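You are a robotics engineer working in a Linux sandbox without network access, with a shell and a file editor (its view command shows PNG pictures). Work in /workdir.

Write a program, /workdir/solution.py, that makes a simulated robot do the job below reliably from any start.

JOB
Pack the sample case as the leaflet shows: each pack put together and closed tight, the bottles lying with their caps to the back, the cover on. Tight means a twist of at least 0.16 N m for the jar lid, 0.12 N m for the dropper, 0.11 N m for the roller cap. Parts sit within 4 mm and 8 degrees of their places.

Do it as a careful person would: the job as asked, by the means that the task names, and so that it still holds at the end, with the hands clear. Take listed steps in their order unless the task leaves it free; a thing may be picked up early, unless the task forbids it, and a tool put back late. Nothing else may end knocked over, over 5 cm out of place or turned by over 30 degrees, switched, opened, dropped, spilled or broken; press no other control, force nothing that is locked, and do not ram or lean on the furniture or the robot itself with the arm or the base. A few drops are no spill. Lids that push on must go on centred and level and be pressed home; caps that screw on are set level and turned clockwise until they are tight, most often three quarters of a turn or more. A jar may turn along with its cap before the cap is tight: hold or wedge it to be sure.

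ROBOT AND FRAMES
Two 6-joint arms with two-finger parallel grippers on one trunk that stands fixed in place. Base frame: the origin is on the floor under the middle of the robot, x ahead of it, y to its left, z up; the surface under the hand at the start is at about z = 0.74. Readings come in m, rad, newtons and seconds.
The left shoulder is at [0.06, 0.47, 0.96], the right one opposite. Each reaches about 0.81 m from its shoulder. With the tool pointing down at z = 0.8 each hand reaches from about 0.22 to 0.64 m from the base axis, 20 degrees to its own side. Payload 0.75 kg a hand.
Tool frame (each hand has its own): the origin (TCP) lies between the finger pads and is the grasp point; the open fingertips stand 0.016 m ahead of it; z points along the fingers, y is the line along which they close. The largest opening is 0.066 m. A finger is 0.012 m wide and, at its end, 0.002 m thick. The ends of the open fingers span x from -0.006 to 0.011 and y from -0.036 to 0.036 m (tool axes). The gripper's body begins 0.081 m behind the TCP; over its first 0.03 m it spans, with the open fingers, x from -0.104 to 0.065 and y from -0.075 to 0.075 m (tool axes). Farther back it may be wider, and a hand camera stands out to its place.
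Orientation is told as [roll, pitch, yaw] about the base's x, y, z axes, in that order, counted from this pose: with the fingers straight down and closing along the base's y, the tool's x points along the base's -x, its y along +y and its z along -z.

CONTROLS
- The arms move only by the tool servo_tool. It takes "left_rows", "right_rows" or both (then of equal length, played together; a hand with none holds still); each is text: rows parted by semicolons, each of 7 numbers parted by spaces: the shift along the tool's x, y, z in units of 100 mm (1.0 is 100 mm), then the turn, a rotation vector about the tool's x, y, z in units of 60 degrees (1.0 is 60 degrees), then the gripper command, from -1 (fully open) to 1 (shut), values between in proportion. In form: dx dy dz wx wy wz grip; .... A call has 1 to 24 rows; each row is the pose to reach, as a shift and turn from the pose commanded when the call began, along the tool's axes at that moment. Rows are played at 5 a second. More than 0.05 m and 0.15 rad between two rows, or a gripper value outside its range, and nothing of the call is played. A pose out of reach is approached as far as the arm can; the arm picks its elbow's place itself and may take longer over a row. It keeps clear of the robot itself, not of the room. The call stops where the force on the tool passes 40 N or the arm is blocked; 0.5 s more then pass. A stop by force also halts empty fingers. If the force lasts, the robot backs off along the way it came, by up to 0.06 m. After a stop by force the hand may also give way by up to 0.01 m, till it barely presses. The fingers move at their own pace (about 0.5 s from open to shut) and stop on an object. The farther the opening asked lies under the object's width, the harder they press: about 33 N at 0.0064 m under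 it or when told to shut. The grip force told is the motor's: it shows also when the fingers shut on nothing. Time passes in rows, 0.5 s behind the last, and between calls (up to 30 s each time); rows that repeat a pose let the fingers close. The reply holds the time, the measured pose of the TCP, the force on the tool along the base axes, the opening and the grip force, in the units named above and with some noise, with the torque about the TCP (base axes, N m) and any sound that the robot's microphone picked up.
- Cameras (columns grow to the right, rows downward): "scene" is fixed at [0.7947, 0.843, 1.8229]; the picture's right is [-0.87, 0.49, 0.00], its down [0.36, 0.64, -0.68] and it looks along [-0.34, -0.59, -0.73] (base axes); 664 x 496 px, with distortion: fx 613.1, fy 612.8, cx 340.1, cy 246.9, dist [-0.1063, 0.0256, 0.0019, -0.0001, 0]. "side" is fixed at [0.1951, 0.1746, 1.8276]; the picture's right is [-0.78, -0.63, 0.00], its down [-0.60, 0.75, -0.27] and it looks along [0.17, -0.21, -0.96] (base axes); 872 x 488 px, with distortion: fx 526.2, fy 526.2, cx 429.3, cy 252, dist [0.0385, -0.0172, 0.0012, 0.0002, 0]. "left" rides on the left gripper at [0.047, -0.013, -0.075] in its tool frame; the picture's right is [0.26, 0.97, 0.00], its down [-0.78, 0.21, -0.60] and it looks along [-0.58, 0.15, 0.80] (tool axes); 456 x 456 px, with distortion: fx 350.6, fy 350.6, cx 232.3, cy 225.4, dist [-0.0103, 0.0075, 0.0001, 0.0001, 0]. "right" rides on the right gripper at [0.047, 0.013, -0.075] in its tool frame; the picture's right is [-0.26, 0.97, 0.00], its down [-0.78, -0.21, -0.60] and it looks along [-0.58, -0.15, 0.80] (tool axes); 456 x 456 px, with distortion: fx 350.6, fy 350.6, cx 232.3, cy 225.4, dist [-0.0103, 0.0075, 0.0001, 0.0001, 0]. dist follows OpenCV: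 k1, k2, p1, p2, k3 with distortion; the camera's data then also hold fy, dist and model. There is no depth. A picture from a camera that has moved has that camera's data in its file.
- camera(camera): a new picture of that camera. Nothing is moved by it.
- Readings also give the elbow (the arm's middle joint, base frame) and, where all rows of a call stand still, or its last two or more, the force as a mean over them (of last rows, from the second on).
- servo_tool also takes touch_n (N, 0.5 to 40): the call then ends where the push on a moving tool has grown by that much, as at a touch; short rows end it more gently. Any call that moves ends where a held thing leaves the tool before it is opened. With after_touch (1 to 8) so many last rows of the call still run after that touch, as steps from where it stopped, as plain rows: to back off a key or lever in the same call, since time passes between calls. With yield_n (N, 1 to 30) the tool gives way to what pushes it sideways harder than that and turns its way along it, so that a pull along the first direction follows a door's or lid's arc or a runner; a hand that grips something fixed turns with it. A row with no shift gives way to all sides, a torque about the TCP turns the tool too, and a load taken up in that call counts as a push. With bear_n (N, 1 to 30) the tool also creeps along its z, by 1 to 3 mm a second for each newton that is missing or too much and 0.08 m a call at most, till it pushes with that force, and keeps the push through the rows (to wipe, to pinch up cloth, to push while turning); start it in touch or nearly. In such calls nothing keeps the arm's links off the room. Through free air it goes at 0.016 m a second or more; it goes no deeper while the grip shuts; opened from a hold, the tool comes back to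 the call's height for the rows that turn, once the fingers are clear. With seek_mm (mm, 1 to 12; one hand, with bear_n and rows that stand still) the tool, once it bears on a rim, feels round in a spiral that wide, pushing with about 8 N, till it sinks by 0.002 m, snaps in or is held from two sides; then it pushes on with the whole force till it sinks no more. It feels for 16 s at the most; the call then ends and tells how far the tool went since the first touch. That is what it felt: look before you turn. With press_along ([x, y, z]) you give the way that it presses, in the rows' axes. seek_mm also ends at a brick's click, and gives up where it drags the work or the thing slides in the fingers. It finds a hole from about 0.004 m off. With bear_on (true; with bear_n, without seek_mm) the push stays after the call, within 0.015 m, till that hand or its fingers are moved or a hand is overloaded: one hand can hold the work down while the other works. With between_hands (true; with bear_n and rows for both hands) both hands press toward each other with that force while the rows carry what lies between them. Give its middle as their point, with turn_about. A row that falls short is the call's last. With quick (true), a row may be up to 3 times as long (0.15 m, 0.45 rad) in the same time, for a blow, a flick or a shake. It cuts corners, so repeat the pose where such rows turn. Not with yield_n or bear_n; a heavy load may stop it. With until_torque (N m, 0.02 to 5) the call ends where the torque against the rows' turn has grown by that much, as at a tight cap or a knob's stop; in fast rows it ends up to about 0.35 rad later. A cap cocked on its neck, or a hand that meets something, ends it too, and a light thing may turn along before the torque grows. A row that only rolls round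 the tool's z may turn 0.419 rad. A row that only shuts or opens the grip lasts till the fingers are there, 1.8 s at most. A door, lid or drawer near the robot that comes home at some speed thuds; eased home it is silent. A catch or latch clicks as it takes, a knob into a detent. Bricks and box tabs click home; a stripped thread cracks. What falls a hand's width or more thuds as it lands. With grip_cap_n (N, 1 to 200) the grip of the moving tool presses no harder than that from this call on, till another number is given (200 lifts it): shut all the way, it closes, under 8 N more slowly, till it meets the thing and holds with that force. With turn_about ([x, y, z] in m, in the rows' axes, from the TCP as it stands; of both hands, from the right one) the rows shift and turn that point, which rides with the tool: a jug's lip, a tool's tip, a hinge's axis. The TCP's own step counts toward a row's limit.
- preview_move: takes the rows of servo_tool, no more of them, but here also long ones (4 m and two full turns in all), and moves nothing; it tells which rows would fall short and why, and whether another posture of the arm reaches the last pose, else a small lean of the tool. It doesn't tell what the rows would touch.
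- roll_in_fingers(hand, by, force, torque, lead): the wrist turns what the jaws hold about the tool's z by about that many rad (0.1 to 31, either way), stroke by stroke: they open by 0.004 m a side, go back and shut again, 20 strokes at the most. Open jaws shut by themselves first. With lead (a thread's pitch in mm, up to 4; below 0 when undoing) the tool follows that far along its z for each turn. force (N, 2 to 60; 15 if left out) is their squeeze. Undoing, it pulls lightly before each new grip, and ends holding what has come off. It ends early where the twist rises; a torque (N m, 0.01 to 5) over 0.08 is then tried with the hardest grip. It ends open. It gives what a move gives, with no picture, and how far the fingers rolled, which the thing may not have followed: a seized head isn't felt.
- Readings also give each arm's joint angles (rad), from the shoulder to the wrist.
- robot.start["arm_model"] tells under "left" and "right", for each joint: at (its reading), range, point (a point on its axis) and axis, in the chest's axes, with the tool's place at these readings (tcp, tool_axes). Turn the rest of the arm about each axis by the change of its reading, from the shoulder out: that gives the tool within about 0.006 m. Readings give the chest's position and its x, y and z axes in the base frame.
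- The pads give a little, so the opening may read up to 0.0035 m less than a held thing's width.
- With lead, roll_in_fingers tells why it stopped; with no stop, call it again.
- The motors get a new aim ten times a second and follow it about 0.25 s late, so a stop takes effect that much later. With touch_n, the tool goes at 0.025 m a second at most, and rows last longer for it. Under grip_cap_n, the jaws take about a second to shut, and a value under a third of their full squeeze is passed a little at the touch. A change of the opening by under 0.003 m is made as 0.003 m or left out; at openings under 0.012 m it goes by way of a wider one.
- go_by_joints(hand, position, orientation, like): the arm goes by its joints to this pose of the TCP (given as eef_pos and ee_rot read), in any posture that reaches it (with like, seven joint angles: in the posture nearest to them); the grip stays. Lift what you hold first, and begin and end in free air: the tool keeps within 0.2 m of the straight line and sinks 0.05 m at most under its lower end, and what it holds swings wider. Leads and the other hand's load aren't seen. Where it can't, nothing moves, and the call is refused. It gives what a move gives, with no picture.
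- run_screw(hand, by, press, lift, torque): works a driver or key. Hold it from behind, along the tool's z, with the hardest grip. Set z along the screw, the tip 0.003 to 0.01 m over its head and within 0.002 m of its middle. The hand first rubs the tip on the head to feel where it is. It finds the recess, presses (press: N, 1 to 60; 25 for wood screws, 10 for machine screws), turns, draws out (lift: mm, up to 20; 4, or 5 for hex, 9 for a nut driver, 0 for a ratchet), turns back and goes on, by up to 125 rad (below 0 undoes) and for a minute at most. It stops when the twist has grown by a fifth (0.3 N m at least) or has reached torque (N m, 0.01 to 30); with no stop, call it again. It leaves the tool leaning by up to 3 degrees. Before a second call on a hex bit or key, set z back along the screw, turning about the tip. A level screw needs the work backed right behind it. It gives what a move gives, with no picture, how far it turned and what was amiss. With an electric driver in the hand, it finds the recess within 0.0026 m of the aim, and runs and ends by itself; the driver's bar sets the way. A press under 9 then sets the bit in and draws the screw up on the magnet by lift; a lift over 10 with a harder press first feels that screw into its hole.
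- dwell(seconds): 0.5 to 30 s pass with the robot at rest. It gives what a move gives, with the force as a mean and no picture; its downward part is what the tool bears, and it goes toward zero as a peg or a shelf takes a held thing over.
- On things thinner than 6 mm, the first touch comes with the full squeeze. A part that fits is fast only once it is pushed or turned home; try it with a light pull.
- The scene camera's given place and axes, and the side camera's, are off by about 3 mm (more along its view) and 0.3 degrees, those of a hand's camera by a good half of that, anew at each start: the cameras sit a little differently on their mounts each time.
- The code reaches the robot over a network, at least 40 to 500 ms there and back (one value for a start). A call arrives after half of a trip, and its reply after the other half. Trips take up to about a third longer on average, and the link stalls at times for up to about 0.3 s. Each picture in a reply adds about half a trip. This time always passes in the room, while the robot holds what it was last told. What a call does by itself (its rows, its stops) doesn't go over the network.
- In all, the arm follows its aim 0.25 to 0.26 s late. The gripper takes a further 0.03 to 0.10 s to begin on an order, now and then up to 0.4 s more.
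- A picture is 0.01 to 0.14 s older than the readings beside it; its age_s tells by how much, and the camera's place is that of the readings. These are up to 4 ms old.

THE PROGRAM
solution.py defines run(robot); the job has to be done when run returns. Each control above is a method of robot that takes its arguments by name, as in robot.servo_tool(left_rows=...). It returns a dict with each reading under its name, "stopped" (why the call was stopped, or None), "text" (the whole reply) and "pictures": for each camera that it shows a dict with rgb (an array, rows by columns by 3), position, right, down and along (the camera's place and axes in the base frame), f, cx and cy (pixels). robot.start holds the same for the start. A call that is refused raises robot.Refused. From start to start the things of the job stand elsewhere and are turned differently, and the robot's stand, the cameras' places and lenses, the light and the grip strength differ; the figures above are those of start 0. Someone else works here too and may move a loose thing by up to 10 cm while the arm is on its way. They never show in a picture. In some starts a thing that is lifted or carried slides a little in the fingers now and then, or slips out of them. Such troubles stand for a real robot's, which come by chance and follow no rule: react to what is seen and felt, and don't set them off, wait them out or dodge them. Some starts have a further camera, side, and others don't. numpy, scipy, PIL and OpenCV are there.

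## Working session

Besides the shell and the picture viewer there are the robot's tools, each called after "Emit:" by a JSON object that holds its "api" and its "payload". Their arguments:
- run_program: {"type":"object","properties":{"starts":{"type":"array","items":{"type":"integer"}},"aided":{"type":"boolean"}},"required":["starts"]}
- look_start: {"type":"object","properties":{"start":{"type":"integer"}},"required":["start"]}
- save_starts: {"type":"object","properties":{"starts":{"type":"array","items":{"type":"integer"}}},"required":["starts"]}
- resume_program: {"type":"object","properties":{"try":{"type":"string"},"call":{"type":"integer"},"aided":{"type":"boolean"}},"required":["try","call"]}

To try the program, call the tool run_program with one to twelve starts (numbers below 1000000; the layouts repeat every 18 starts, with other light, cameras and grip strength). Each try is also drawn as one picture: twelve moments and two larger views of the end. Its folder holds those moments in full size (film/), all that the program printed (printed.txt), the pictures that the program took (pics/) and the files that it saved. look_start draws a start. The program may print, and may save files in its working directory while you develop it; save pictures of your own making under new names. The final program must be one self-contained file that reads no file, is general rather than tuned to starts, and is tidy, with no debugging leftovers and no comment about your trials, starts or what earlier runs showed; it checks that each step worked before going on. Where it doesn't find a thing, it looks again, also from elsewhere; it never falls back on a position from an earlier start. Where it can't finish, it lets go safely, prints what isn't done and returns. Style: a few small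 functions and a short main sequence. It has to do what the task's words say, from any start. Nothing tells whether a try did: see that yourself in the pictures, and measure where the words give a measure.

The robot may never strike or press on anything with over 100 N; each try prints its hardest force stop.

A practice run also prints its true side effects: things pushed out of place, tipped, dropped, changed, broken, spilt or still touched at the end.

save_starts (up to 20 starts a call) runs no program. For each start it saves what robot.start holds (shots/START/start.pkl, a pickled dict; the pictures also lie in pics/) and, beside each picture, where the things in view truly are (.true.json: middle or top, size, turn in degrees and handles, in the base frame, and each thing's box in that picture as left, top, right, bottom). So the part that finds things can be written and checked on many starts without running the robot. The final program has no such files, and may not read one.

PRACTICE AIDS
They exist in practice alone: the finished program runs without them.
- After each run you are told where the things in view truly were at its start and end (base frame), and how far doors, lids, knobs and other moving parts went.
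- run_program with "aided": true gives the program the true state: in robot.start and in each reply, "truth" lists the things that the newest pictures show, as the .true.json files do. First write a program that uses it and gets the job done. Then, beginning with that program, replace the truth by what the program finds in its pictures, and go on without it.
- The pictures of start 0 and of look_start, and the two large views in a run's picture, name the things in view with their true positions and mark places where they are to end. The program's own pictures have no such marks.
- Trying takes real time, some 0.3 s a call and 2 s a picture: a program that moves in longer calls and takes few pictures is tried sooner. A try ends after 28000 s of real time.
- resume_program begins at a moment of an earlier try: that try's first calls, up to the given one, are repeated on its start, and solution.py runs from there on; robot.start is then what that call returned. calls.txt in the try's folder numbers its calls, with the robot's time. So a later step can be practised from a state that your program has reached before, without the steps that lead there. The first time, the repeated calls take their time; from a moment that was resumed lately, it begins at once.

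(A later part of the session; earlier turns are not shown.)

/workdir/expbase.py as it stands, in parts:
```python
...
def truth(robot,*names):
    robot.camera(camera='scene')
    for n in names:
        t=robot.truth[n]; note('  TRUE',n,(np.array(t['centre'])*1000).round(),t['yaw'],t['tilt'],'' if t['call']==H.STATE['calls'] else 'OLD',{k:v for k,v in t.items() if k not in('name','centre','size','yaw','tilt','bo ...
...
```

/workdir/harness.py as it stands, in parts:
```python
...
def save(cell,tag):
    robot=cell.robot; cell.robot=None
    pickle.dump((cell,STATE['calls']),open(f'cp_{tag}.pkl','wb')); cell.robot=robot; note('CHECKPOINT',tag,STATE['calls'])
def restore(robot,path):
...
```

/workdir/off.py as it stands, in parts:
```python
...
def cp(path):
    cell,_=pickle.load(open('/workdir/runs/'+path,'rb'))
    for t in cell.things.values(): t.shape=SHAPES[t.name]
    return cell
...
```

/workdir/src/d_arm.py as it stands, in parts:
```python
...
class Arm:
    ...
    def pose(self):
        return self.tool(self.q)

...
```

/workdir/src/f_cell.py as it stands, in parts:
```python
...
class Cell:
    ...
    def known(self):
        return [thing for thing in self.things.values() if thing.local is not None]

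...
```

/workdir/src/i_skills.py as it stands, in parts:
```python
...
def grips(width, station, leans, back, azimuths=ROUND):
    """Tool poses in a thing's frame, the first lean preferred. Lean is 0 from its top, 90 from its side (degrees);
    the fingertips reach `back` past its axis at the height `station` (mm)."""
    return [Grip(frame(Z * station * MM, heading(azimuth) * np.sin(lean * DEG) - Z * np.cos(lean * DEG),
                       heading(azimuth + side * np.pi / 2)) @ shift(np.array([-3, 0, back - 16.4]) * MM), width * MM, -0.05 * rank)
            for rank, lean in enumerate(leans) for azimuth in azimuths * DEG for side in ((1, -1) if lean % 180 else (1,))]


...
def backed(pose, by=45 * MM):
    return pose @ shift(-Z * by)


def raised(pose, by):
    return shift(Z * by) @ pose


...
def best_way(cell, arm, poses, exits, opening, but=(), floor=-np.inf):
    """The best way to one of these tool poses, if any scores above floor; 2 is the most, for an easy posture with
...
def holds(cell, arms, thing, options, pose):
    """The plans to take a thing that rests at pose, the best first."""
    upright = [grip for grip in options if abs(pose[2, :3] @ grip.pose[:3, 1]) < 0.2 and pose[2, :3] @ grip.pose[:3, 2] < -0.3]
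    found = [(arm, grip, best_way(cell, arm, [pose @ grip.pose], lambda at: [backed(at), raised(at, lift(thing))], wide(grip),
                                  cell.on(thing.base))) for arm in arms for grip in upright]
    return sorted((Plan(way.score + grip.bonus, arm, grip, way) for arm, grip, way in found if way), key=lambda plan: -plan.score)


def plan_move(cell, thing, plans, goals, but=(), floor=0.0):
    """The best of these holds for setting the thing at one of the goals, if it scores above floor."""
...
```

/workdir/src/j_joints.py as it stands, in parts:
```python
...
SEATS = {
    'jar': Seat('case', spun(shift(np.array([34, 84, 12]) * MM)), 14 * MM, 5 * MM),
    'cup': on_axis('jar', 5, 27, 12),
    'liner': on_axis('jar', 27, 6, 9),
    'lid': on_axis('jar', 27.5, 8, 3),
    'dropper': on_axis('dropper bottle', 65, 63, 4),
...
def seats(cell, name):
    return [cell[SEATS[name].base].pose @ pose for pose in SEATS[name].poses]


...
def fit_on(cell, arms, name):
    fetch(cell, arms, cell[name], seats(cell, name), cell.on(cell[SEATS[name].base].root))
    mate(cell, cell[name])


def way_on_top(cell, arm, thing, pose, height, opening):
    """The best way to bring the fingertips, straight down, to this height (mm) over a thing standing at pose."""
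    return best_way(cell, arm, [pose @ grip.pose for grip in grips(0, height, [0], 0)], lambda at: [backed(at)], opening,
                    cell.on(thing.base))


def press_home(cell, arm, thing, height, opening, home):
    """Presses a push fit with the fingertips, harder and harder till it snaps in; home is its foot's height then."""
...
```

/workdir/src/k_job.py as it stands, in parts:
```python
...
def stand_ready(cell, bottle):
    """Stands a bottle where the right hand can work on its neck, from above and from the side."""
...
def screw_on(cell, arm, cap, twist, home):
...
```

```bash
cd /workdir; cat src/i_skills.py
```

```text
# ---------------------------------------------------------------- planning grasps

ROUND, SQUARE, FLAT = np.arange(0, 360, 15), np.arange(0, 360, 90), np.array([0, 180])
TOP, SIDE, BOTTOM = (0, 10, 20, 30), (90, 75, 105, 60, 120, 50, 130), (180, 170, 160, 150)
Grip = namedtuple('Grip', 'pose width bonus')
Way = namedtuple('Way', 'score pose start')
Plan = namedtuple('Plan', 'score arm grip way')


def grips(width, station, leans, back, azimuths=ROUND):
    """Tool poses in a thing's frame, the first lean preferred. Lean is 0 from its top, 90 from its side (degrees);
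    the fingertips reach `back` past its axis at the height `station` (mm)."""
    return [Grip(frame(Z * station * MM, heading(azimuth) * np.sin(lean * DEG) - Z * np.cos(lean * DEG),
                       heading(azimuth + side * np.pi / 2)) @ shift(np.array([-3, 0, back - 16.4]) * MM), width * MM, -0.05 * rank)
            for rank, lean in enumerate(leans) for azimuth in azimuths * DEG for side in ((1, -1) if lean % 180 else (1,))]


FITTING = {
    'jar': grips(51.2, 26, TOP, 8),
    'cup': grips(46.8, 27, TOP, 3),
    'liner': grips(46.6, 7, TOP, 2.5),
    'lid': grips(53.4, 12, TOP, 8),
    'dropper': grips(23, 11, TOP + (45, 60), 6),
    'insert': grips(14.8, 13.5, (60, 70, 50) + TOP, 4),
    'roller cap': grips(20, 17, (60, 70, 50), 6) + grips(20, 17, TOP, 8),
    'perfume cap': grips(22.6, 17, TOP, 8) + grips(22.6, 17, (60, 70, 50), 6),
    'dropper bottle': grips(32.2, 38, (120, 110, 100, 130), 4),
    'roller bottle': grips(19.8, 38, (120, 110, 100, 130), 4),
    'perfume bottle': grips(39.6, 40, (120, 110, 100, 130), 2, FLAT),
    'compact': grips(45.2, 14, TOP, 3, SQUARE),
    'cover': grips(23, 66, TOP, 7),
}
FOOT = {
    'jar': grips(51.2, 8, [180], 6),
    'dropper bottle': grips(32.2, 8, [180], 6),
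    'roller bottle': grips(19.8, 8, [180], 6),
}
CARRYING = {
    **FITTING,
    'insert': grips(14.8, 12, SIDE, 4) + grips(14.8, 13, TOP, 4),
    'roller cap': grips(20, 13.5, SIDE, 6) + grips(20, 17, TOP, 8),
    'perfume cap': grips(22.6, 13.5, SIDE, 6) + grips(22.6, 17, TOP, 8),
    'dropper bottle': grips(32.2, 38, SIDE, 6),
    'roller bottle': grips(19.8, 38, SIDE, 6),
    'perfume bottle': grips(39.6, 42, SIDE, 5, FLAT),
}
SQUEEZE = {'cup': 3 * MM, 'liner': 3 * MM}
LIFTS = {'dropper': 80 * MM, 'cover': 65 * MM}


def spun(pose, azimuths=ROUND):
    return [pose @ turn(Z * azimuth * DEG) for azimuth in azimuths]


def backed(pose, by=45 * MM):
    return pose @ shift(-Z * by)


def raised(pose, by):
    return shift(Z * by) @ pose


def lift(thing):
    return LIFTS.get(thing.name, 40 * MM)


def wide(grip, spare=24 * MM):
    return min(grip.width + spare, WIDEST)


def ease(q):
    """From 1 for a posture far from all limits down to 0."""
    return min(1, *((q - LOWEST) / 0.4), *((HIGHEST - q) / 0.4)) - 0.05 * abs(q[3])


def best_way(cell, arm, poses, exits, opening, but=(), floor=-np.inf):
    """The best way to one of these tool poses, if any scores above floor; 2 is the most, for an easy posture with
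    room round it. A straight move must be free to each of exits(pose), and the way starts at the first of them."""
    found = [(ease(q) - 0.3 * (1 + (pose @ arm.mount)[2, 2]), index, q)
             for index, pose in enumerate(poses) if (q := arm.posture(pose)) is not None]
    best, other, nothing = None, cell.other(arm), np.zeros((0, 3))
    for score, index, q in sorted(found, reverse=True):
        if score + 1 <= floor:
            break
        lines = [arm.line(q, steps(poses[index], end)) for end in exits(poses[index])]
        if None in lines:
            continue
        room = cell.clearance(arm, [q] + sum(lines, []), opening, nothing, [cell['board'], *but] + [other] * (not cell.pack(other)))
        score = min(score, *(ease(line[-1]) + 0.2 for line in lines)) + min(room / (12 * MM), 1)
        balls = arm.balls(q, opening)
        if room > 1.5 * MM and score > floor and (cell['board'].distance(balls[:, :3]) - balls[:, 3]).min() > 0.3 * MM:
            floor, best = score, Way(score, poses[index], lines[0][-1])
    return best


def way_down(cell, arm, thing, grip, goals, but=(), floor=-np.inf):
    """The best way to set a thing, held by this grip, at one of the goals."""
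    return best_way(cell, arm, [goal @ grip.pose for goal in goals], lambda at: [raised(at, lift(thing)), backed(at, 30 * MM)],
                    wide(grip, 8 * MM), [*cell.on(thing), *but], floor)


def holds(cell, arms, thing, options, pose):
    """The plans to take a thing that rests at pose, the best first."""
    upright = [grip for grip in options if abs(pose[2, :3] @ grip.pose[:3, 1]) < 0.2 and pose[2, :3] @ grip.pose[:3, 2] < -0.3]
    found = [(arm, grip, best_way(cell, arm, [pose @ grip.pose], lambda at: [backed(at), raised(at, lift(thing))], wide(grip),
                                  cell.on(thing.base))) for arm in arms for grip in upright]
    return sorted((Plan(way.score + grip.bonus, arm, grip, way) for arm, grip, way in found if way), key=lambda plan: -plan.score)


def plan_move(cell, thing, plans, goals, but=(), floor=0.0):
    """The best of these holds for setting the thing at one of the goals, if it scores above floor."""
    best, tried = None, {}
    for plan in plans:
        down = plan.score > floor and way_down(cell, plan.arm, thing, plan.grip, goals, but, floor - plan.grip.bonus)
        if down:
            floor = min(plan.score, down.score + plan.grip.bonus)
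            best = plan._replace(score=floor)
    return best


def stance(thing, tipped):
    """The pose of a thing that rests at the origin, tipped by 0 (standing), 90 (lying) or 180 degrees."""
    corners = carry(turn(Y * tipped * DEG), thing.shape.corners)
    return shift(-(corners.min(0) + corners.max(0) * [1, 1, 0]) / [2, 2, 1]) @ turn(Y * tipped * DEG)


def tipping(thing):
    return 90 * round(angle(thing.pose[:3, 2], Z) / (90 * DEG))


def free_places(cell, thing, tipped, count=400):
    """Random poses on the board that leave room round the thing."""
    others = [row for row in cell.obstacles(None, [cell['board'], *cell.on(thing)]) if row[0] is not TABLE]
    skin = np.vstack([carry(inv(thing.pose) @ part.pose, part.shape.skin) for part in cell.on(thing)])
    for _ in range(count):
        x, y, yaw = cell.random.uniform(-1, 1, 3) * [0.14, 0.42, np.pi]
        place = screw([x, y, 0, 0, 0, yaw]) @ stance(thing, tipped)
        points = carry(cell['board'].pose @ place, skin)
        if ((abs(carry(place, skin)[:, :2]) < [0.148, 0.42]).all()
                and all(shape.distance(carry(back, points)).min() > 18 * MM for shape, _, back in others)):
            yield cell['board'].pose @ place


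# ---------------------------------------------------------------- taking and setting down

def creep_to(arm, pose, along):
    """Goes the last stretch to pose, making up the lag on the way."""
    arm.move(shift(-along * 8 * MM) @ pose)
    arm.correct()
    arm.move(shift(-along * 3 * MM) @ pose, 0.03)
    arm.correct()
    arm.move(pose, 0.03)


def close_on(arm, thing, grip):
    """Goes in from the side of the grip, shuts the fingers and checks that the thing is between them."""
    creep_to(arm, thing.pose @ grip.pose, arm.aim[:3, 2])
    arm.grip = grip.width - SQUEEZE.get(thing.name, grip.width)
    arm.play([arm.goal] * 5)
    note('  closed on', thing.name, arm.opening * 1000, arm.lag * 1000)
    if not -2.6 * MM < arm.opening - grip.width < 2 * MM:
        raise Trouble(f'missed the {thing.name}')


def centred(arm, thing):
    """The pose in the hand of a thing that the fingers have drawn to the middle between them."""
    local = inv(arm.pose) @ thing.pose
    return shift(-Y * carry(local, Z * np.clip((PADS - local[:3, 3]) @ local[:3, 2], 0, 0.08))[1]) @ local


def approach(cell, arm, way, opening):
    """Goes to the start of a way and takes a picture from there."""
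    cell.park(cell.other(arm))
    arm.grip = opening
    cell.travel(arm, way.start)
    return cell.look(arm)


def grasp(cell, thing, plan):
    note('grasp', thing.name, plan.arm.name, plan.score, plan.way.start)
    adjust(cell, [approach(cell, plan.arm, plan.way, wide(plan.grip))], resting(cell, thing.base))
    close_on(plan.arm, thing, plan.grip)


def lift_off(cell, arm, thing):
    thing.parent, thing.local = arm, centred(arm, thing)
    arm.move(raised(arm.aim, lift(thing)))
    adjust(cell, [cell.look(arm)], in_hand(cell, thing))


def lower(arm, pose):
    """Goes down to pose in short steps, or till something holds the hand up; gives how far above pose it is."""
    for step in steps(arm.aim, pose, 4 * MM):
        arm.move(step, 0.011)
        if arm.lag[2] < -4 * MM:
            break
    note('    lowered', arm.lag * 1000, (arm.pose[2, 3] - pose[2, 3]) * 1000)
    return arm.pose[2, 3] - pose[2, 3]


def carry_over(cell, thing, goals, but=()):
    """Brings a held thing above the goal that suits the arm best; gives that goal."""
    arm = thing.root
    way = way_down(cell, arm, thing, Grip(inv(thing.local), arm.opening, 0), goals, but)
    if not way:
        raise Trouble(f'found no way to set the {thing.name} down')
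    cell.travel(arm, way.start)
    return way.pose @ thing.local


def set_down(cell, thing, goals):
    arm, goal = thing.root, carry_over(cell, thing, goals)
    adjust(cell, [cell.look(arm)], in_hand(cell, thing))
    arm.move(raised(goal @ inv(thing.local), 6 * MM))
    arm.settle()
    lower(arm, raised(goal @ inv(thing.local), -1.5 * MM))
    let_go(arm, thing, goal)


def let_go(arm, thing, pose, parent=None):
    arm.push = np.zeros(3)
    arm.move(shift(-arm.lag * Z) @ arm.aim)
    thing.put(pose, parent)
    arm.set_grip(arm.opening + 8 * MM)
    arm.move(backed(arm.aim, 30 * MM))


def relocate(cell, thing, tipped, rate, floor):
    """Sets a thing down at a free place, if one rates above floor and an arm can take it there."""
    plans, best = holds(cell, cell.arms, thing, CARRYING[thing.name], thing.pose), None
    for pose in free_places(cell, thing, tipped):
        plan = plan_move(cell, thing, plans, [pose], floor=floor)
        score = plan and min(plan.score, rate(pose))
        if plan and score > floor:
            best, floor = (plan, pose), score + 0.05
        if floor > min(1.6, plans[0].score - 0.1 if plans else 0):
            break
    note('relocate', thing.name, floor, best and best[1][:3, 3])
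    if best:
        grasp(cell, thing, best[0])
        lift_off(cell, best[0].arm, thing)
        set_down(cell, thing, [best[1]])
    return bool(best)


def fetch(cell, arms, thing, goals, but=()):
    """Takes a thing so that it can be set at one of the goals; first shifts it to a better place if need be."""
    def plan_from(pose):
        return plan_move(cell, thing, holds(cell, arms, thing, FITTING[thing.name], pose), goals, but)

    plan = plan_from(thing.pose)
    if not plan or plan.score < 0.7:
        if relocate(cell, thing, tipping(thing) or 90 * ('bottle' in thing.name),
                    lambda pose: getattr(plan_from(pose), 'score', 0), plan.score + 0.4 if plan else 0):
            plan = plan_from(thing.pose)
    if not plan:
        raise Trouble(f'found no way to take the {thing.name}')
    grasp(cell, thing, plan)
    lift_off(cell, plan.arm, thing)
```

```bash
cd /workdir; cat src/j_joints.py src/k_job.py
```

```text
# ---------------------------------------------------------------- putting things together

Seat = namedtuple('Seat', 'base poses entry play')


def on_axis(base, foot, entry, play):
    return Seat(base, spun(shift(Z * foot * MM)), entry * MM, play * MM)


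def laid(y, foot, axis, turns, entry, play):
    return Seat('case', spun(shift(np.array([foot, y, axis]) * MM) @ turn(Y * np.pi / 2), turns), entry * MM, play * MM)


SEATS = {
    'jar': Seat('case', spun(shift(np.array([34, 84, 12]) * MM)), 14 * MM, 5 * MM),
    'cup': on_axis('jar', 5, 27, 12),
    'liner': on_axis('jar', 27, 6, 9),
    'lid': on_axis('jar', 27.5, 8, 3),
    'dropper': on_axis('dropper bottle', 65, 63, 4),
    'insert': on_axis('roller bottle', 56, 7, 4),
    'roller cap': on_axis('roller bottle', 56.5, 19, 4),
    'perfume cap': on_axis('perfume bottle', 62, 20, 5),
    'dropper bottle': laid(18, -51.5, 24, ROUND, 18, 12),
    'roller bottle': laid(-29, -39, 24, ROUND, 12, 8),
    'perfume bottle': laid(-83, -43.7, 24, FLAT, 14, 8),
    'compact': Seat('case', spun(shift(np.array([-38, 84, 16]) * MM), SQUARE), 10 * MM, 5 * MM),
    'cover': Seat('case', spun(shift(Z * 6 * MM) @ turn(Z * np.pi / 2), FLAT), 48 * MM, 5 * MM),
}


def seats(cell, name):
    return [cell[SEATS[name].base].pose @ pose for pose in SEATS[name].poses]


def mate(cell, thing):
    """Lowers a held thing into its seat and lets go. Where it lands on the rim, it tries a little to the side."""
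    arm, seat = thing.root, SEATS[thing.name]
    base = cell[seat.base]
    local = inv(base.pose) @ carry_over(cell, thing, seats(cell, thing.name), cell.on(base.root))
    adjust(cell, [cell.look(arm)], in_hand(cell, thing), resting(cell, base.root))
    arm.move(raised(base.pose @ local @ inv(thing.local), seat.entry + 5 * MM))
    arm.settle()
    v = cell.look(arm)
    adjust(cell, [v], in_hand(cell, thing, 0.7), resting(cell, base.root, 1))
    H.show(cell, v, [thing, base], 'mate_' + thing.name, 1, 228)
    goal = base.pose @ local @ inv(thing.local)
    ahead = unit((goal @ arm.mount)[:3, 2] * [1, 1, 0])
    for along, across in ((0, 0), (1, 0), (-1, 0), (0, 1), (0, -1), (2, 0), (-2, 0), (1, 1), (-1, -1), (1, -1), (-1, 1)):
        aside = shift((along * ahead + across * np.cross(Z, ahead)) * 1.5 * MM) @ goal
        arm.move(raised(aside, min(seat.entry + 3 * MM, arm.pose[2, 3] - goal[2, 3] + 3 * MM)), 0.03)
        arm.settle(free=Z)
        if lower(arm, raised(aside, -MM)) < seat.play + MM:
            return let_go(arm, thing, base.pose @ local, base)
    raise Trouble(f'the {thing.name} did not go into its seat')


def fit_on(cell, arms, name):
    fetch(cell, arms, cell[name], seats(cell, name), cell.on(cell[SEATS[name].base].root))
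    mate(cell, cell[name])


def way_on_top(cell, arm, thing, pose, height, opening):
    """The best way to bring the fingertips, straight down, to this height (mm) over a thing standing at pose."""
    return best_way(cell, arm, [pose @ grip.pose for grip in grips(0, height, [0], 0)], lambda at: [backed(at)], opening,
                    cell.on(thing.base))


def press_home(cell, arm, thing, height, opening, home):
    """Presses a push fit with the fingertips, harder and harder till it snaps in; home is its foot's height then."""
    base = thing.parent
    way = way_on_top(cell, arm, thing, thing.pose, height, opening)
    if not way:
        raise Trouble(f'found no way to press on the {thing.name}')
    local = inv(thing.pose) @ way.pose
    adjust(cell, [approach(cell, arm, way, 30 * MM)], resting(cell, base))
    arm.set_grip(opening)
    creep_to(arm, raised(thing.pose @ local, 3 * MM), -Z)
    cell.heard = ''
    lower(arm, raised(thing.pose @ local, -4 * MM))
    for force in range(4, 44, 3):
        if 'snap' in cell.heard or arm.force[2] > 33:
            break
        arm.press(-Z * force)
        note('    press', force, arm.force, (inv(base.pose) @ arm.pose)[:3, 3] * 1000, cell.heard)
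    arm.press(np.zeros(3))
    arm.move(backed(arm.aim))
    if 'snap' not in cell.heard:
        raise Trouble(f'the {thing.name} did not snap in')
    thing.local = shift(Z * home * MM)


def turned_about(axis, by, tool):
    """The tool's pose after a turn, clockwise as the tool sees it, about the z of the pose `axis`."""
    return axis @ turn(Z * np.sign(tool[:3, 2] @ axis[:3, 2]) * by) @ inv(axis) @ tool


def turning(tool, axis, by):
    return [turned_about(axis, share, tool) for share in np.arange(0.14, by, 0.14)]


def stroke(cell, arm, pose, cap):
    """As much of a turn of the cap as the arm can make from this pose."""
    poses, q = turning(pose, cap.pose, 5.8), arm.posture(pose)
    for count, step in enumerate(poses):
        path = arm.line(q, [step])
        if not path or ease(path[0]) < 0.1 or count % 3 == 0 and cell.clearance(arm, path, but=cell.on(cap.root)) < 5 * MM:
            return poses[:count]
        q = path[0]
    return poses


def run_down(cell, arm, cap):
    """Starts a cap on its thread, as far as one stroke goes, and lifts the pack by it."""
    plans = holds(cell, [arm], cap, [grip for grip in FITTING[cap.name] if grip.pose[2, 2] < -0.8], cap.pose)
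    if not plans:
        raise Trouble(f'found no way to turn the {cap.name}')
    plan = max(plans, key=lambda plan: len(stroke(cell, arm, plan.way.pose, cap)) / 10 + plan.score)
    grasp(cell, cap, plan)
    poses = stroke(cell, arm, arm.aim, cap)
    note('  stroke', len(poses) * 8)
    arm.press(-Z * 7)
    arm.follow(poses)
    arm.press(np.zeros(3))
    lift_off(cell, arm, cap.parent)


# ---------------------------------------------------------------- work with both hands

@contextmanager
def imagined(arm, q):
    real, arm.q = arm.q, q
    try:
        yield
    finally:
        arm.q = real


def meeting(cell, thing, options, rolling):
    """A posture for the hand that carries a thing, and a plan for the other hand to take hold of it in the air."""
    giver = thing.root
    taker, best, floor = cell.other(giver), None, 0.0
    for count in range(8000):
        middle = cell['board'].pose[:3, 3] + cell.random.uniform([-0.13, -0.1, 0.14], [0, 0.1, 0.3])
        pose = shift(middle) @ turn(Rotation.random(rng=cell.random).as_rotvec()) @ shift(-thing.shape.middle)
        q = giver.posture(pose @ inv(thing.local), 0.3)
        if floor > 1.7 - count / 5000:
            break
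        if q is None or pose[2, 2] < 0.1 or giver.line(q, steps(giver.tool(q), backed(giver.tool(q)))) is None:
            continue
        with imagined(giver, q):
            for grip in options:
                if plan := plan_hold(cell, thing, grip, rolling, floor):
                    best, floor = (q, plan), plan.score
    note('meeting', count, floor, best and best[0], best and best[1].way.start)
    if not best:
        raise Trouble(f'found no way to pass the {thing.name} on')
    return best


def plan_hold(cell, thing, grip, rolling, floor):
    """A plan for the free hand to take this grip on a carried thing, with room for a whole stroke if it is to roll."""
    giver, pose, nothing = thing.root, thing.pose @ grip.pose, np.zeros((0, 3))
    taker = cell.other(giver)
    q = taker.posture(pose)
    if q is None or rolling and not -2.9 < q[5] < -2.6:
        return None
    way = best_way(cell, taker, [pose], lambda at: [backed(at)], wide(grip), cell.on(thing), floor - grip.bonus - 0.5 * rolling)
    sweep = way and taker.line(q, turning(pose, thing.pose, 5.6) if rolling else [pose])
    if not sweep or cell.clearance(taker, sweep[::3], wide(grip), nothing, cell.on(thing)) < 4 * MM:
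        return None
    with imagined(taker, q):
        leaving = giver.line(giver.q, steps(giver.pose, backed(giver.pose)))
        if cell.clearance(giver, [giver.q] + leaving, giver.opening + 8 * MM, nothing) > 2 * MM:
            return Plan(way.score + grip.bonus + 0.5 * rolling, taker, grip, way)


def hold_too(cell, thing, plan):
    """The free hand takes hold of what the other one carries; gives the thing's pose in that hand."""
    v = approach(cell, plan.arm, plan.way, wide(plan.grip))
    local = thing.local
    adjust(cell, [v], in_other_hand(cell, thing))
    H.show(cell, v, cell.on(thing), 'hold_' + thing.name, 1, 228)
    close_on(plan.arm, thing, plan.grip)
    held, thing.local = centred(plan.arm, thing), local
    return held


def release(arm):
    arm.set_grip(arm.opening + 8 * MM)
    arm.move(backed(arm.aim))


def hand_over(cell, thing, options):
    giver = thing.root
    q, plan = meeting(cell, thing, options, False)
    cell.travel(giver, q)
    thing.parent, thing.local = plan.arm, hold_too(cell, thing, plan)
    release(giver)
    adjust(cell, [cell.look(plan.arm)], in_hand(cell, thing))


def twist_tight(arm, giver, axis, twist):
    """Turns in short steps till the two wrists feel clearly more than this twist, or slip at a little more."""
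    felt, turned, start = [0.0] * 6, 0.0, arm.aim
    while turned < 5.6:
        turned += 0.06 if felt[-1] > twist + 0.03 else 0.14
        arm.move(turned_about(axis, turned, start))
        felt.append((giver.torque - arm.torque) @ arm.pose[:3, 2] / 2)
        if np.mean(felt[-2:]) > twist + 0.12 or np.mean(felt[-6:]) > twist + 0.02 and min(felt[-6:]) > 0.7 * twist:
            break
    note('  felt', np.array(felt[6:]), giver.opening * 1000, arm.opening * 1000)
    return turned < 5.6


def tighten(cell, thing, twist):
    """One hand holds the cap while the other turns the foot of the pack; both hold it afterwards."""
    giver = thing.root
    q, plan = meeting(cell, thing, FOOT[thing.name], True)
    taker = plan.arm
    cell.travel(giver, q)
    for _ in range(4):
        local = hold_too(cell, thing, plan)
        if twist_tight(taker, giver, taker.aim @ local, twist):
            return taker, local
        release(taker)
    raise Trouble(f'the {thing.name} did not get tight')


# ---------------------------------------------------------------- the job

def stand_ready(cell, bottle):
    """Stands a bottle where the right hand can work on its neck, from above and from the side."""
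    def rate(pose):
        ways = [way_on_top(cell, cell.right, bottle, pose, height, 44 * MM) for height in (65, 125)]
        ways.append(best_way(cell, cell.right, [pose @ grip.pose for grip in grips(0, 70, [60], 6, ROUND[::2])],
                             lambda at: [raised(at, 40 * MM), backed(at)], 30 * MM, cell.on(bottle)))
        return min(way.score if way else 0 for way in ways)

    score = 0 if angle(bottle.pose[:3, 2], Z) > 3 * DEG else rate(bottle.pose)
    note('stand_ready', bottle.name, score)
    if score < 1.1 and not relocate(cell, bottle, 0, rate, score + 0.3) and score < 0.4:
        raise Trouble(f'found no place to stand the {bottle.name}')


def screw_on(cell, arm, cap, twist, home):
    pack = cap.parent
    run_down(cell, arm, cap)
    taker, local = tighten(cell, pack, twist)
    cap.local = shift(Z * home * MM)
    if pack.name == 'jar':
        release(taker)
    else:
        pack.parent, pack.local = taker, local
        release(arm)
        hand_over(cell, pack, FITTING[pack.name])
    mate(cell, pack)
```

```bash
cd /workdir; cat solution.py harness.py expbase.py exp.py last.sh; echo ----; cat off.py; echo ----; cat lib_dev.py; echo ---; cat devvis.py
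```

```text
import sys; sys.path.insert(0,'/workdir')
import harness
def run(robot):
    g=dict(harness.sol.__dict__,H=harness); [exec(compile(open(f'/workdir/{f}.py').read(),f'/workdir/{f}.py','exec'),g) for f in ('expbase','exp')]
    try: g['go'](harness.begin(robot))
    except Exception:
        import traceback; harness.crash()
"""dev: loads the sources into one namespace, logs, checkpoints"""
import os
os.environ.setdefault('OPENBLAS_NUM_THREADS','1')
import sys,glob,pickle,time,types,traceback,json
import numpy as np,cv2
cv2.setNumThreads(1)
np.set_printoptions(suppress=True,linewidth=250)
sol=types.ModuleType('sol'); sys.modules['sol']=sol
STATE=dict(calls=0,t=0,log=None,pics=0,cell=None,t0=time.time())
def note(*a):
    line=f"[{STATE['calls']} {STATE['t']:.0f}s cpu{time.process_time():.0f}] "+' '.join(str(x.round(2).tolist() if isinstance(x,np.ndarray) else round(float(x),3) if isinstance(x,(float,np.floating)) else x) for x in a)
    if STATE['log']: STATE['log'].write(line+'\n'); STATE['log'].flush()
    else: print(line)
sol.note=note; sol.H=sys.modules[__name__]
for f in sorted(glob.glob('/workdir/src/*.py')): exec(compile(open(f).read(),f,'exec'),sol.__dict__)
NAMES={'cream jar':'jar','inner cup':'cup','jar liner':'liner','jar lid':'lid','powder compact':'compact','case cover':'cover','roller insert':'insert','kitting board':'board','sample case':'case','dropper hanger':'hanger'}
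class Spy:
    def __init__(s,robot): s.robot=robot; s.start=robot.start; s.Refused=robot.Refused; s.truth={}; s.take(robot.start); s.last=robot.start; s.picture=None
    def take(s,r):
        for t in r.get('truth',[]) or []: s.truth[NAMES.get(t['name'],t['name'])]=dict(t,call=STATE['calls'])
    def __getattr__(s,name):
        def f(**kw):
            STATE['calls']+=1
            try: r=getattr(s.robot,name)(**kw)
            except s.Refused as e:
                STATE['calls']-=1; note('  REFUSED',name,str(e),{k:np.round(v,3).tolist() if isinstance(v,list) else v[:60] if isinstance(v,str) else v for k,v in kw.items()},[(s.last[h+'_joint angles'],s.last[h+'_eef_pos']) for h in('left','right') if kw.get('hand',h)==h]); raise
            s.take(r); STATE['t']=r.get('time_s',STATE['t'])
            if 'time_s' in r:
                s.last=r
                extra=[l for l in r['text'].split('\n') if not l.startswith(('left_','right_','time_s','chest','truth')) and 'joints allow' not in l]
                if extra: note('  said',name,extra,[r[h+'_joint angles'] for h in('left','right')] if r.get('stopped') else '')
            else: s.picture=r['pictures'][kw['camera']]; STATE['pics']+=1
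            return r
        return f
def begin(robot):
    STATE['log']=open('log.txt','w'); return Spy(robot)
def save(cell,tag):
    robot=cell.robot; cell.robot=None
    pickle.dump((cell,STATE['calls']),open(f'cp_{tag}.pkl','wb')); cell.robot=robot; note('CHECKPOINT',tag,STATE['calls'])
def restore(robot,path):
    cell,STATE['calls']=pickle.load(open('/workdir/runs/'+path,'rb')); cell.robot=robot
    for t in cell.things.values(): t.shape=sol.SHAPES[t.name]
    cell.heard=''; cell.room=[(sol.TABLE,cell['board'].pose),(sol.LEAFLET,cell['board'].pose@sol.shift([.045,0,0]))]
    for a in cell.arms:
        a.read(robot.start)
        if not hasattr(a,'trails'): a.trails=np.zeros((2,6))
        if not hasattr(a,'push'): a.push=np.zeros(3); a.target=a.goal+a.trim
    return cell
def true_pose(t,name):
    s=sol; h=t['size'][2]
    if name=='board': return s.shift([*t['centre'][:2],0.75])
    if name in('case','hanger'): return s.shift([*t['centre'][:2],0.75])
    T=s.shift(t['centre'])@s.turn(s.Z*t['yaw']*s.DEG)@s.turn(s.Y*t['tilt']*s.DEG)@s.shift([0,0,-h/2])
    return T@s.shift([0,0,0.052]) if name=='dropper' else T

import copyreg
def _shape(key): return SH[key]
SH=dict(sol.SHAPES,TABLE=sol.TABLE,LEAFLET=sol.LEAFLET,UNKNOWN=sol.UNKNOWN,STAND=sol.STAND); KEY={id(v):k for k,v in SH.items()}
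copyreg.pickle(sol.Shape,lambda s:(_shape,(KEY[id(s)],)) if id(s) in KEY else (object.__new__,(sol.Shape,),s.__dict__))
copyreg.pickle(sol.View,lambda v:(type(None),()))
_look=sol.Cell.look
def look(cell,arm=None):
    v=_look(cell,arm); robot=cell.robot
    if isinstance(robot,Spy):
        os.makedirs('looks',exist_ok=True); cell.robot=None; v.tag=f"{STATE['calls']:04d}"
        pickle.dump((cell,arm,robot.picture,robot.truth),open(f"looks/{v.tag}.pkl",'wb')); cell.robot=robot
    return v
sol.Cell.look=look
class Fake:
    Refused=KeyError
    def __init__(s,p): s.p=p
    def dwell(s,**k): return {}
    def camera(s,camera): return {'pictures':{camera:s.p}}
def replay(path):
    cell,arm,p,truth=pickle.load(open(path,'rb')); cell.robot=Fake(p); v=_look(cell,arm); v.truth=truth; v.tag=os.path.basename(path)[:-4]; return cell,v
def overlay(cell,v,things,k=2,half=None,at=None):
    from devvis import draw
    cell.furnish(v); p=v.project(sol.carry(things[0].seen(v),things[0].shape.middle) if at is None else at)
    return draw(sol.__dict__,v,[(t.shape,t.seen(v),[t]) for t in things],k,None if half is None else (*p,half))
def show(cell,v,things,tag,k=2,half=110):
    cv2.imwrite(f's_{tag}.png',overlay(cell,v,things,k,half)[...,::-1])

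def crash():
    t,e,tb=sys.exc_info(); note('CRASH',t.__name__,e,'|',' < '.join(f'{f.name}:{f.lineno}' for f in traceback.extract_tb(tb)[::-1]))
def setup(robot):
    cell=Cell(robot)
    for n in ('case','board','hanger'): cell[n].put(H.true_pose(robot.truth[n],n))
    cell.room=[(TABLE,cell['board'].pose),(LEAFLET,cell['case'].pose),(UNKNOWN,cell['board'].pose)]
    for a in cell.arms:
        a.anchor()
    for a in cell.arms[::-1]: cell.park(a)
    for a in cell.arms: calibrate(cell,a); cell.park(a)
    cell.room.pop()
    for n in cell.things: cell[n].put(H.true_pose(robot.truth[n],n))
    H.save(cell,'cal'); return cell
def err(a): return small_step(a.aim,a.pose)*1000
def truth(robot,*names):
    robot.camera(camera='scene')
    for n in names:
        t=robot.truth[n]; note('  TRUE',n,(np.array(t['centre'])*1000).round(),t['yaw'],t['tilt'],'' if t['call']==H.STATE['calls'] else 'OLD',{k:v for k,v in t.items() if k not in('name','centre','size','yaw','tilt','box','call','foot_top_z')} or '')
def snap(robot,cam,tag):
    cv2.imwrite(f's_{tag}.png',(255*(robot.camera(camera=cam)['pictures'][cam]['rgb'][...,::-1]/255)**.75).astype(np.uint8))
def raw(a,tag,wait=1):
    if wait: a.cell.call('dwell',seconds=wait)
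    qc=posture(inv(a.shoulder)@a.order)
    note(tag,'defl',((qc-a.q+sag_and_slack(a.q)[0])*1000).round().astype(int),'F',a.force,'T',a.torque,'off',((a.pose[:3,3]-a.aim[:3,3])*1000).round(1),'z',round(a.pose[2,3]*1000,1),'op',round(a.opening*1000,1),a.cell.robot.last[a.name+'_grip_force'])
def true_shift(robot,thing):
    """moves the thing's believed pose so that its middle is the true one"""
    robot.camera(camera='scene'); t=robot.truth[thing.name]
    d=np.array(t['centre'])-carry(thing.pose,thing.shape.middle); thing.put(shift(d)@thing.pose,thing.parent); note('  shifted',thing.name,d*1000,'tilt',t['tilt'],'' if t['call']==H.STATE['calls'] else 'OLD')
def lying(t,way=0):
    return shift(t['centre'])@turn(Z*(t['yaw']+way)*DEG)@turn(Y*np.pi/2)@shift(-Z*t['size'][2]/2)
def lookat(cell,a,p,n,d=(.14,.18)):
    vs=[]
    for q in looking_at(cell,a,p,d,n): cell.travel(a,q); vs.append(cell.look(a))
    return vs
def go(robot):
    cell=H.restore(robot,'032_start9/cp_tight.pkl'); L,R=cell.left,cell.right
    for a in cell.arms: a.trails[:,3:]=0
    mate(cell,cell['jar']); truth(robot,'jar','lid'); cell.park(L); H.save(cell,'jar')
    stand_ready(cell,cell['dropper bottle'])
    fit_on(cell,[R],'dropper'); truth(robot,'dropper','dropper bottle'); H.save(cell,'dropperon')
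    screw_on(cell,R,cell['dropper'],.12,61); truth(robot,'dropper','dropper bottle'); H.save(cell,'dropper')
#!/bin/bash
d=$(ls -d /workdir/runs/* | tail -1); cat $d/log.txt | cut -d' ' -f4- | grep -v "${2:-xxxx}" | cut -c1-${1:-190}
tail -1 $d/log.txt | cut -d' ' -f1-3
python3 - $d <<'P'
import sys,glob,os
from lib_dev import *
fs=sorted(glob.glob(sys.argv[1]+'/s_*.png'),key=os.path.getmtime)
if fs: sheet([np.array(Image.open(f)) for f in fs],'a',min(4,len(fs)),1 if len(fs)<5 else .8,[os.path.basename(f)[2:-4] for f in fs])
P
----
import harness as H,pickle,time
from lib_dev import *
globals().update({k:v for k,v in H.sol.__dict__.items() if not k.startswith('__')})
def cp(path):
    cell,_=pickle.load(open('/workdir/runs/'+path,'rb'))
    for t in cell.things.values(): t.shape=SHAPES[t.name]
    return cell
def why(cell,a,T,opening,but=()):
    q=a.posture(T)
    if q is None: return 'no posture',posture(inv(a.shoulder)@T)
    b=a.balls(q,opening); out=[]
    for shape,m,back in cell.obstacles(a,but):
        d=shape.distance(carry(back,b[:,:3]))-b[:,3]
        if d.min()<.012: out.append((H.KEY[id(shape)],round(d.min()*1000,1),int(d.argmin())))
    return q.round(2),round(ease(q),2),out
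----
import json,glob,pickle,numpy as np,cv2
from PIL import Image
def truth(s):
    out={}
    for f in glob.glob(f'/workdir/shots/{s}/pics/*.true.json'):
        for t in json.load(open(f))['things']: out[t['name']]=t
    return out
def start(s): return pickle.load(open(f'/workdir/shots/{s}/start.pkl','rb'))
def sheet(ims,name,cols=4,k=1.0,labels=None):
    ims=[cv2.resize(np.ascontiguousarray(i),None,fx=k,fy=k,interpolation=cv2.INTER_CUBIC if k>1 else cv2.INTER_AREA) if k!=1 else np.ascontiguousarray(i).copy() for i in ims]
    ims=[np.dstack([i]*3) if i.ndim==2 else i for i in ims]
    h=max(i.shape[0] for i in ims); w=max(i.shape[1] for i in ims); rows=-(-len(ims)//cols)
    S=np.zeros((rows*h,cols*w,3),np.uint8)
    for n,i in enumerate(ims):
        y,x=n//cols*h,n%cols*w; S[y:y+i.shape[0],x:x+i.shape[1]]=i
        if labels is not None: cv2.putText(S,str(labels[n]),(x+3,y+15),0,0.5,(255,255,0),1,cv2.LINE_AA)
    Image.fromarray(S).save(f'/workdir/view/{name}.png')
def gam(im,g=0.6): return (255*(im/255.)**g).astype(np.uint8)
def shots_of(run):
    L=pickle.load(open(f'/workdir/runs/{run}/log.pkl','rb'))
    return [dict(cam=e['kw']['camera'],pic=e['r']['pictures'][e['kw']['camera']],r=e['last'],cmd=e['cmd'],what=e.get('what')) for e in L if e['name']=='camera']
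---
import sys
from lib_dev import *
def load(*parts):
    g={}
    for p in parts: exec(compile(open(f'/workdir/src/{p}.py').read(),f'/workdir/src/{p}.py','exec'),g)
    return g
np.set_printoptions(suppress=True,linewidth=200)
def draw(g,view,items,k=2,box=None):
    im=cv2.resize(gam(np.clip(view.rgb,0,255),.7),None,fx=k,fy=k,interpolation=cv2.INTER_CUBIC)
    for shape,pose,*rest in items:
        o=view.outline(shape,pose,rest[0] if rest else ())
        if not len(o[0]): continue
        uv=view.project(g['carry'](pose,o[0])); off,w,_=view.edges(o,pose,2)
        for (u,v),a in zip(uv,w):
            x,y=int(round((u+.5)*k-.5)),int(round((v+.5)*k-.5)); r=1 if k>1.5 else 0
            im[y:y+1+r,x:x+1+r]=(0,255,0) if a>0.3 else (255,0,0)
    if box is not None:
        u,v,h=box; im=cv2.getRectSubPix(im,(int(2*h*k),int(2*h*k)),(float(round(u*k)),float(round(v*k))))
    return im
from scipy.spatial import cKDTree
def shape_rates(build,s,keys):
    base=build(s); D={}
    for k in keys:
        s2=dict(s); s2[k]+=1e-2; b=build(s2)
        d,i=cKDTree(b.points).query(base.points); dd=(b.points[i]-base.points)/1e-2; dd[d>5e-5]=0; D[k]=dd
    return base,np.stack([D[k] for k in keys],-1),cKDTree(base.points)
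```

```bash
cd /workdir
python3 - <<'E'
from off import *
cell=cp('033_start9/cp_dropper.pkl')
for t in cell.known(): print(t.name,(t.pose[:3,3]*1000).round(),t.pose[:3,2].round(2),getattr(t.parent,'name',None))
T=truth(9)
for n,t in T.items(): print(n,{k:v for k,v in t.items() if k not in('name','box')})
E
grep -n "insert\|roller" exp_cap.py | head -20; ls runs | tail -40 | tr '\n' ' '; du -sh runs; df -h /workdir | tail -1
```

```text
case [447.  20. 750.] [-0. -0.  1.] None
board [402.  20. 750.] [0. 0. 1.] None
hanger [ 487. -180.  750.] [0. 0. 1.] None
jar [481. 104. 762.] [-0. -0.  1.] case
cup [481. 104. 767.] [-0. -0.  1.] jar
liner [481. 104. 789.] [-0. -0.  1.] jar
lid [481. 104. 785.] [-0. -0.  1.] jar
dropper bottle [396.  37. 774.] [1.   0.01 0.  ] case
dropper [457.  38. 774.] [1.   0.01 0.  ] dropper bottle
roller bottle [ 264. -253.  750.] [0. 0. 1.] None
insert [ 524. -362.  758.] [-0.79 -0.62  0.  ] None
roller cap [ 357. -416.  760.] [-1.   -0.07  0.  ] None
perfume bottle [311. -74. 750.] [0. 0. 1.] None
perfume cap [ 453. -401.  750.] [0. 0. 1.] None
compact [ 287. -409.  750.] [0. 0. 1.] None
cover [455. 382. 750.] [0. 0. 1.] None
cream jar {'centre': [0.297, 0.413, 0.766], 'size': [0.051, 0.051, 0.032], 'yaw': -32.0, 'tilt': 0, 'foot_top_z': [0.75, 0.782]}
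inner cup {'centre': [0.513, 0.192, 0.764], 'size': [0.046, 0.046, 0.028], 'yaw': 48.0, 'tilt': 0, 'foot_top_z': [0.75, 0.778]}
jar liner {'centre': [0.289, 0.138, 0.754], 'size': [0.046, 0.046, 0.008], 'yaw': -60.0, 'tilt': 0, 'foot_top_z': [0.75, 0.758]}
dropper bottle {'centre': [0.392, -0.149, 0.788], 'size': [0.032, 0.032, 0.076], 'yaw': 37.0, 'tilt': 0, 'foot_top_z': [0.75, 0.826]}
roller bottle {'centre': [0.264, -0.253, 0.781], 'size': [0.02, 0.02, 0.063], 'yaw': 116.0, 'tilt': 0, 'foot_top_z': [0.75, 0.813]}
perfume bottle {'centre': [0.311, -0.074, 0.791], 'size': [0.04, 0.024, 0.082], 'yaw': 41.0, 'tilt': 0, 'foot_top_z': [0.75, 0.832]}
powder compact {'centre': [0.287, -0.409, 0.759], 'size': [0.046, 0.046, 0.018], 'yaw': -12.0, 'tilt': 0, 'foot_top_z': [0.75, 0.768]}
case cover {'centre': [0.455, 0.382, 0.787], 'size': [0.248, 0.152, 0.074], 'yaw': 88.0, 'tilt': 0, 'foot_top_z': [0.75, 0.824]}
jar lid {'centre': [0.297, 0.037, 0.758], 'size': [0.053, 0.053, 0.017], 'yaw': 128.0, 'tilt': 0, 'foot_top_z': [0.75, 0.767]}
dropper {'centre': [0.487, -0.18, 0.809], 'size': [0.023, 0.023, 0.094], 'yaw': -90.0, 'tilt': 0, 'foot_top_z': [0.762, 0.856]}
roller insert {'centre': [0.516, -0.368, 0.757], 'size': [0.015, 0.015, 0.02], 'yaw': 38.0, 'tilt': 90, 'foot_top_z': [0.75, 0.765]}
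roller cap {'centre': [0.344, -0.417, 0.76], 'size': [0.02, 0.02, 0.027], 'yaw': 4.0, 'tilt': 90, 'foot_top_z': [0.75, 0.77]}
perfume cap {'centre': [0.453, -0.401, 0.763], 'size': [0.023, 0.023, 0.027], 'yaw': 29.0, 'tilt': 0, 'foot_top_z': [0.75, 0.777]}
dropper hanger {'centre': [0.487, -0.18, 0.782], 'size': [0.06, 0.064, 0.064], 'yaw': -90.0, 'tilt': 0, 'foot_top_z': [0.75, 0.814]}
kitting board {'centre': [0.402, 0.02, 0.745], 'size': [0.88, 0.32, 0.01], 'yaw': -90.0, 'tilt': 0, 'foot_top_z': [0.74, 0.75]}
sample case {'centre': [0.447, 0.02, 0.763], 'size': [0.254, 0.158, 0.026], 'yaw': -90.0, 'tilt': 0, 'foot_top_z': [0.75, 0.776]}
3:    ins,cap,bot=cell['insert'],cell['roller cap'],cell['roller bottle']
6:    note('left over',lower(a,T)*1000); let_go(a,ins,bot); truth(robot,'insert','roller bottle')
14:        if f in (16,32): truth(robot,'insert','roller bottle')
15:    a.press(0*Z); a.move(raised(T,.03)); truth(robot,'insert','roller bottle'); ins.put(bot.pose@shift(Z*.055),bot)
18:    g=pick(cell,a,cap,grips(20,17,(60,65,70,55),6),goals,[bot,ins]); truth(robot,'roller cap'); note(cap.middle*1000)
23:    truth(robot,'roller cap','roller bottle'); note(cap.middle*1000,bot.middle*1000)
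25:    T=tool_for(cap,bot.pose@shift(Z*.050)); a.move(raised(T,.028)); a.settle(); note('left over',lower(a,T)*1000); truth(robot,'roller cap','roller bottle')
26:    let_go(a,cap,bot);  truth(robot,'roller cap','roller bottle');  H.save(cell,'capon')
002_start0 003_start0 004_start0 004_start9 005_start0 006_start0 006_start9 007_start0 007_start4 007_start9 008_start9 009_start9 010_start9 011_start9 012_start9 013_start9 014_start9 015_start9 016_start9 017_start9 018_start9 019_start9 020_start9 021_start9 022_start9 023_start9 024_start9 025_start9 026_start9 027_start9 028_start9 029_start9 030_start9 031_start9 032_start9 033_start9 603M	runs
/dev/vda        252G  2.1G   80G   3% /
```

```bash
cd /workdir; sed -i "s/laid(18, -51.5, 24, ROUND, 18, 12)/laid(18, -52, 29, ROUND, 14, 8)/; s/laid(-29, -39, 24/laid(-29, -39.5, 24/" src/j_joints.py
cat > exp.py <<'E'
def go(robot):
    cell=H.restore(robot,'033_start9/cp_dropper.pkl'); L,R=cell.left,cell.right
    cell['dropper bottle'].put(raised(cell['dropper bottle'].pose,.005),cell['case'])
    stand_ready(cell,cell['roller bottle']); truth(robot,'roller bottle'); H.save(cell,'rstand')
    fit_on(cell,[R],'insert'); truth(robot,'insert','roller bottle'); H.save(cell,'inserton')
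    press_home(cell,R,cell['insert'],16,10.5*MM,55); truth(robot,'insert','roller bottle'); H.save(cell,'inserthome')
    fit_on(cell,[R],'roller cap'); truth(robot,'roller cap','roller bottle'); H.save(cell,'rcapon')
    screw_on(cell,R,cell['roller cap'],.11,52); truth(robot,'roller cap','roller bottle'); H.save(cell,'roller')
    stand_ready(cell,cell['perfume bottle']); 
    fit_on(cell,[R],'perfume cap'); truth(robot,'perfume cap','perfume bottle'); H.save(cell,'pcapon')
    press_home(cell,R,cell['perfume cap'],27,8*MM,60.5); truth(robot,'perfume cap','perfume bottle'); H.save(cell,'pcaphome')
    fit_on(cell,cell.arms,'perfume bottle'); truth(robot,'perfume cap','perfume bottle'); H.save(cell,'perfume')
    fit_on(cell,cell.arms,'compact'); truth(robot,'compact'); H.save(cell,'compact')
    fit_on(cell,cell.arms,'cover'); truth(robot,'cover','case'); H.save(cell,'cover')
E
python3 - <<'E'
import harness as H
from off import *
cell=cp('033_start9/cp_dropper.pkl')
for n in('roller bottle','perfume bottle'):
    b=cell[n]
    t=time.time()
    ways = [way_on_top(cell, cell.right, b, b.pose, height, 44 * MM) for height in (65, 125)]
    ways.append(best_way(cell, cell.right, [b.pose @ grip.pose for grip in grips(0, 70, [60], 6, ROUND[::2])],
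                             lambda at: [raised(at, 40 * MM), backed(at)], 30 * MM, cell.on(b)))
    print(n,[w and w.score for w in ways],time.time()-t)
for name,arms in (('insert',[cell.right]),('roller cap',[cell.right]),('perfume cap',[cell.right]),('compact',cell.arms),('cover',cell.arms)):
    t=time.time(); th=cell[name]
    hs=holds(cell,arms,th,FITTING[name],th.pose)
    p=plan_move(cell,th,hs,seats(cell,name),cell.on(cell[SEATS[name].base].root))
    print(name,len(hs),hs and hs[0].score,p and (p.score,p.arm.name),round(time.time()-t,1))
E
```

```text
roller bottle [np.float64(1.9402578436521416), np.float64(1.9402611881374707), np.float64(1.9466238098795783)] 0.0213162899017334
perfume bottle [np.float64(1.940240669424659), np.float64(1.9402433178760483), np.float64(1.8862781600395704)] 0.02529740333557129
insert 6 1.5206540691594388 (np.float64(1.4341494957769554), 'right') 0.1
roller cap 0 [] None 0.0
perfume cap 188 1.9403515250882428 (np.float64(1.9402409800411444), 'right') 0.7
compact 24 1.9120166331679642 (np.float64(1.1780953789607067), 'right') 0.1
cover 159 1.9386251547905675 (np.float64(1.8775850808526156), 'left') 0.5
```

Emit:
{"api": "resume_program", "payload": {"try": "033_start9", "call": 402, "aided": true}}

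```text
start 9: the program ran to its end; ended at 609 s after 14 calls; force stops 0; side effects: case ball is still touched; picture: runs/034_start9/film.png
truly, at the start (base frame, m): cream jar middle [0.297, 0.413, 0.766], turned -32.0 degrees; inner cup middle [0.513, 0.192, 0.764], turned 48.0 degrees; jar liner middle [0.289, 0.138, 0.754], turned -60.0 degrees; dropper bottle middle [0.392, -0.149, 0.788], turned 37.0 degrees; roller bottle middle [0.264, -0.253, 0.781], turned 116.0 degrees; perfume bottle middle [0.311, -0.074, 0.791], turned 41.0 degrees; powder compact middle [0.287, -0.409, 0.759], turned -12.0 degrees; case cover middle [0.455, 0.382, 0.787], turned 88.0 degrees; jar lid middle [0.297, 0.037, 0.758], turned 128.0 degrees; dropper middle [0.487, -0.18, 0.809], turned -90.0 degrees; roller insert middle [0.516, -0.368, 0.757], turned 38.0 degrees; roller cap middle [0.344, -0.417, 0.76], turned 4.0 degrees; perfume cap middle [0.453, -0.401, 0.763], turned 29.0 degrees; dropper hanger middle [0.487, -0.18, 0.782], turned -90.0 degrees; kitting board middle [0.402, 0.02, 0.745], turned -90.0 degrees; sample case middle [0.447, 0.02, 0.763], turned -90.0 degrees
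truly, at the end (base frame, m): cream jar middle [0.48, 0.103, 0.778], turned -55.0 degrees; inner cup middle [0.481, 0.102, 0.781], turned 175.0 degrees; dropper bottle middle [0.431, 0.037, 0.779], turned 90.0 degrees; roller bottle middle [0.264, -0.253, 0.781], turned 116.0 degrees; perfume bottle middle [0.311, -0.074, 0.791], turned 41.0 degrees; powder compact middle [0.287, -0.409, 0.759], turned -12.0 degrees; case cover middle [0.455, 0.382, 0.787], turned 88.0 degrees; jar lid middle [0.48, 0.103, 0.793], turned 124.0 degrees; dropper middle [0.45, 0.037, 0.779], turned 90.0 degrees; roller insert middle [0.517, -0.367, 0.8], turned -169.0 degrees; roller cap middle [0.344, -0.417, 0.76], turned 4.0 degrees; perfume cap middle [0.453, -0.401, 0.763], turned 29.0 degrees; dropper hanger middle [0.487, -0.18, 0.782], turned -90.0 degrees; sample case middle [0.446, 0.018, 0.763], turned -90.0 degrees; kitting board middle [0.402, 0.02, 0.745], turned -90.0 degrees; sample case leaflet middle [0.724, 0.029, 0.873], turned -82.0 degrees
```

```bash
cd /workdir; ./last.sh 210
```

```text
stand_ready roller bottle 1.94
  TRUE roller bottle [264.0, -253.0, 781.0] 116.0 0  
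CHECKPOINT rstand 403
grasp insert right 1.434 [0.13, 0.41, 0.38, 0.35, 0.49, -0.84]
  adjust ('insert', [1.7, -0.6, 0.0, 0.0, -0.0, 2.9], 0.45) [147]
  closed on insert 14.1 [-1.16, -1.41, -0.08]
  adjust ('insert', [-1.6, 0.0, -1.1, -0.1, -1.8, -0.2], 0.53) [119]
CRASH Trouble found no way to set the insert down | carry_over:208 < mate:41 < fit_on:61 < go:5 < run:5
[416 608s cpu1]
```

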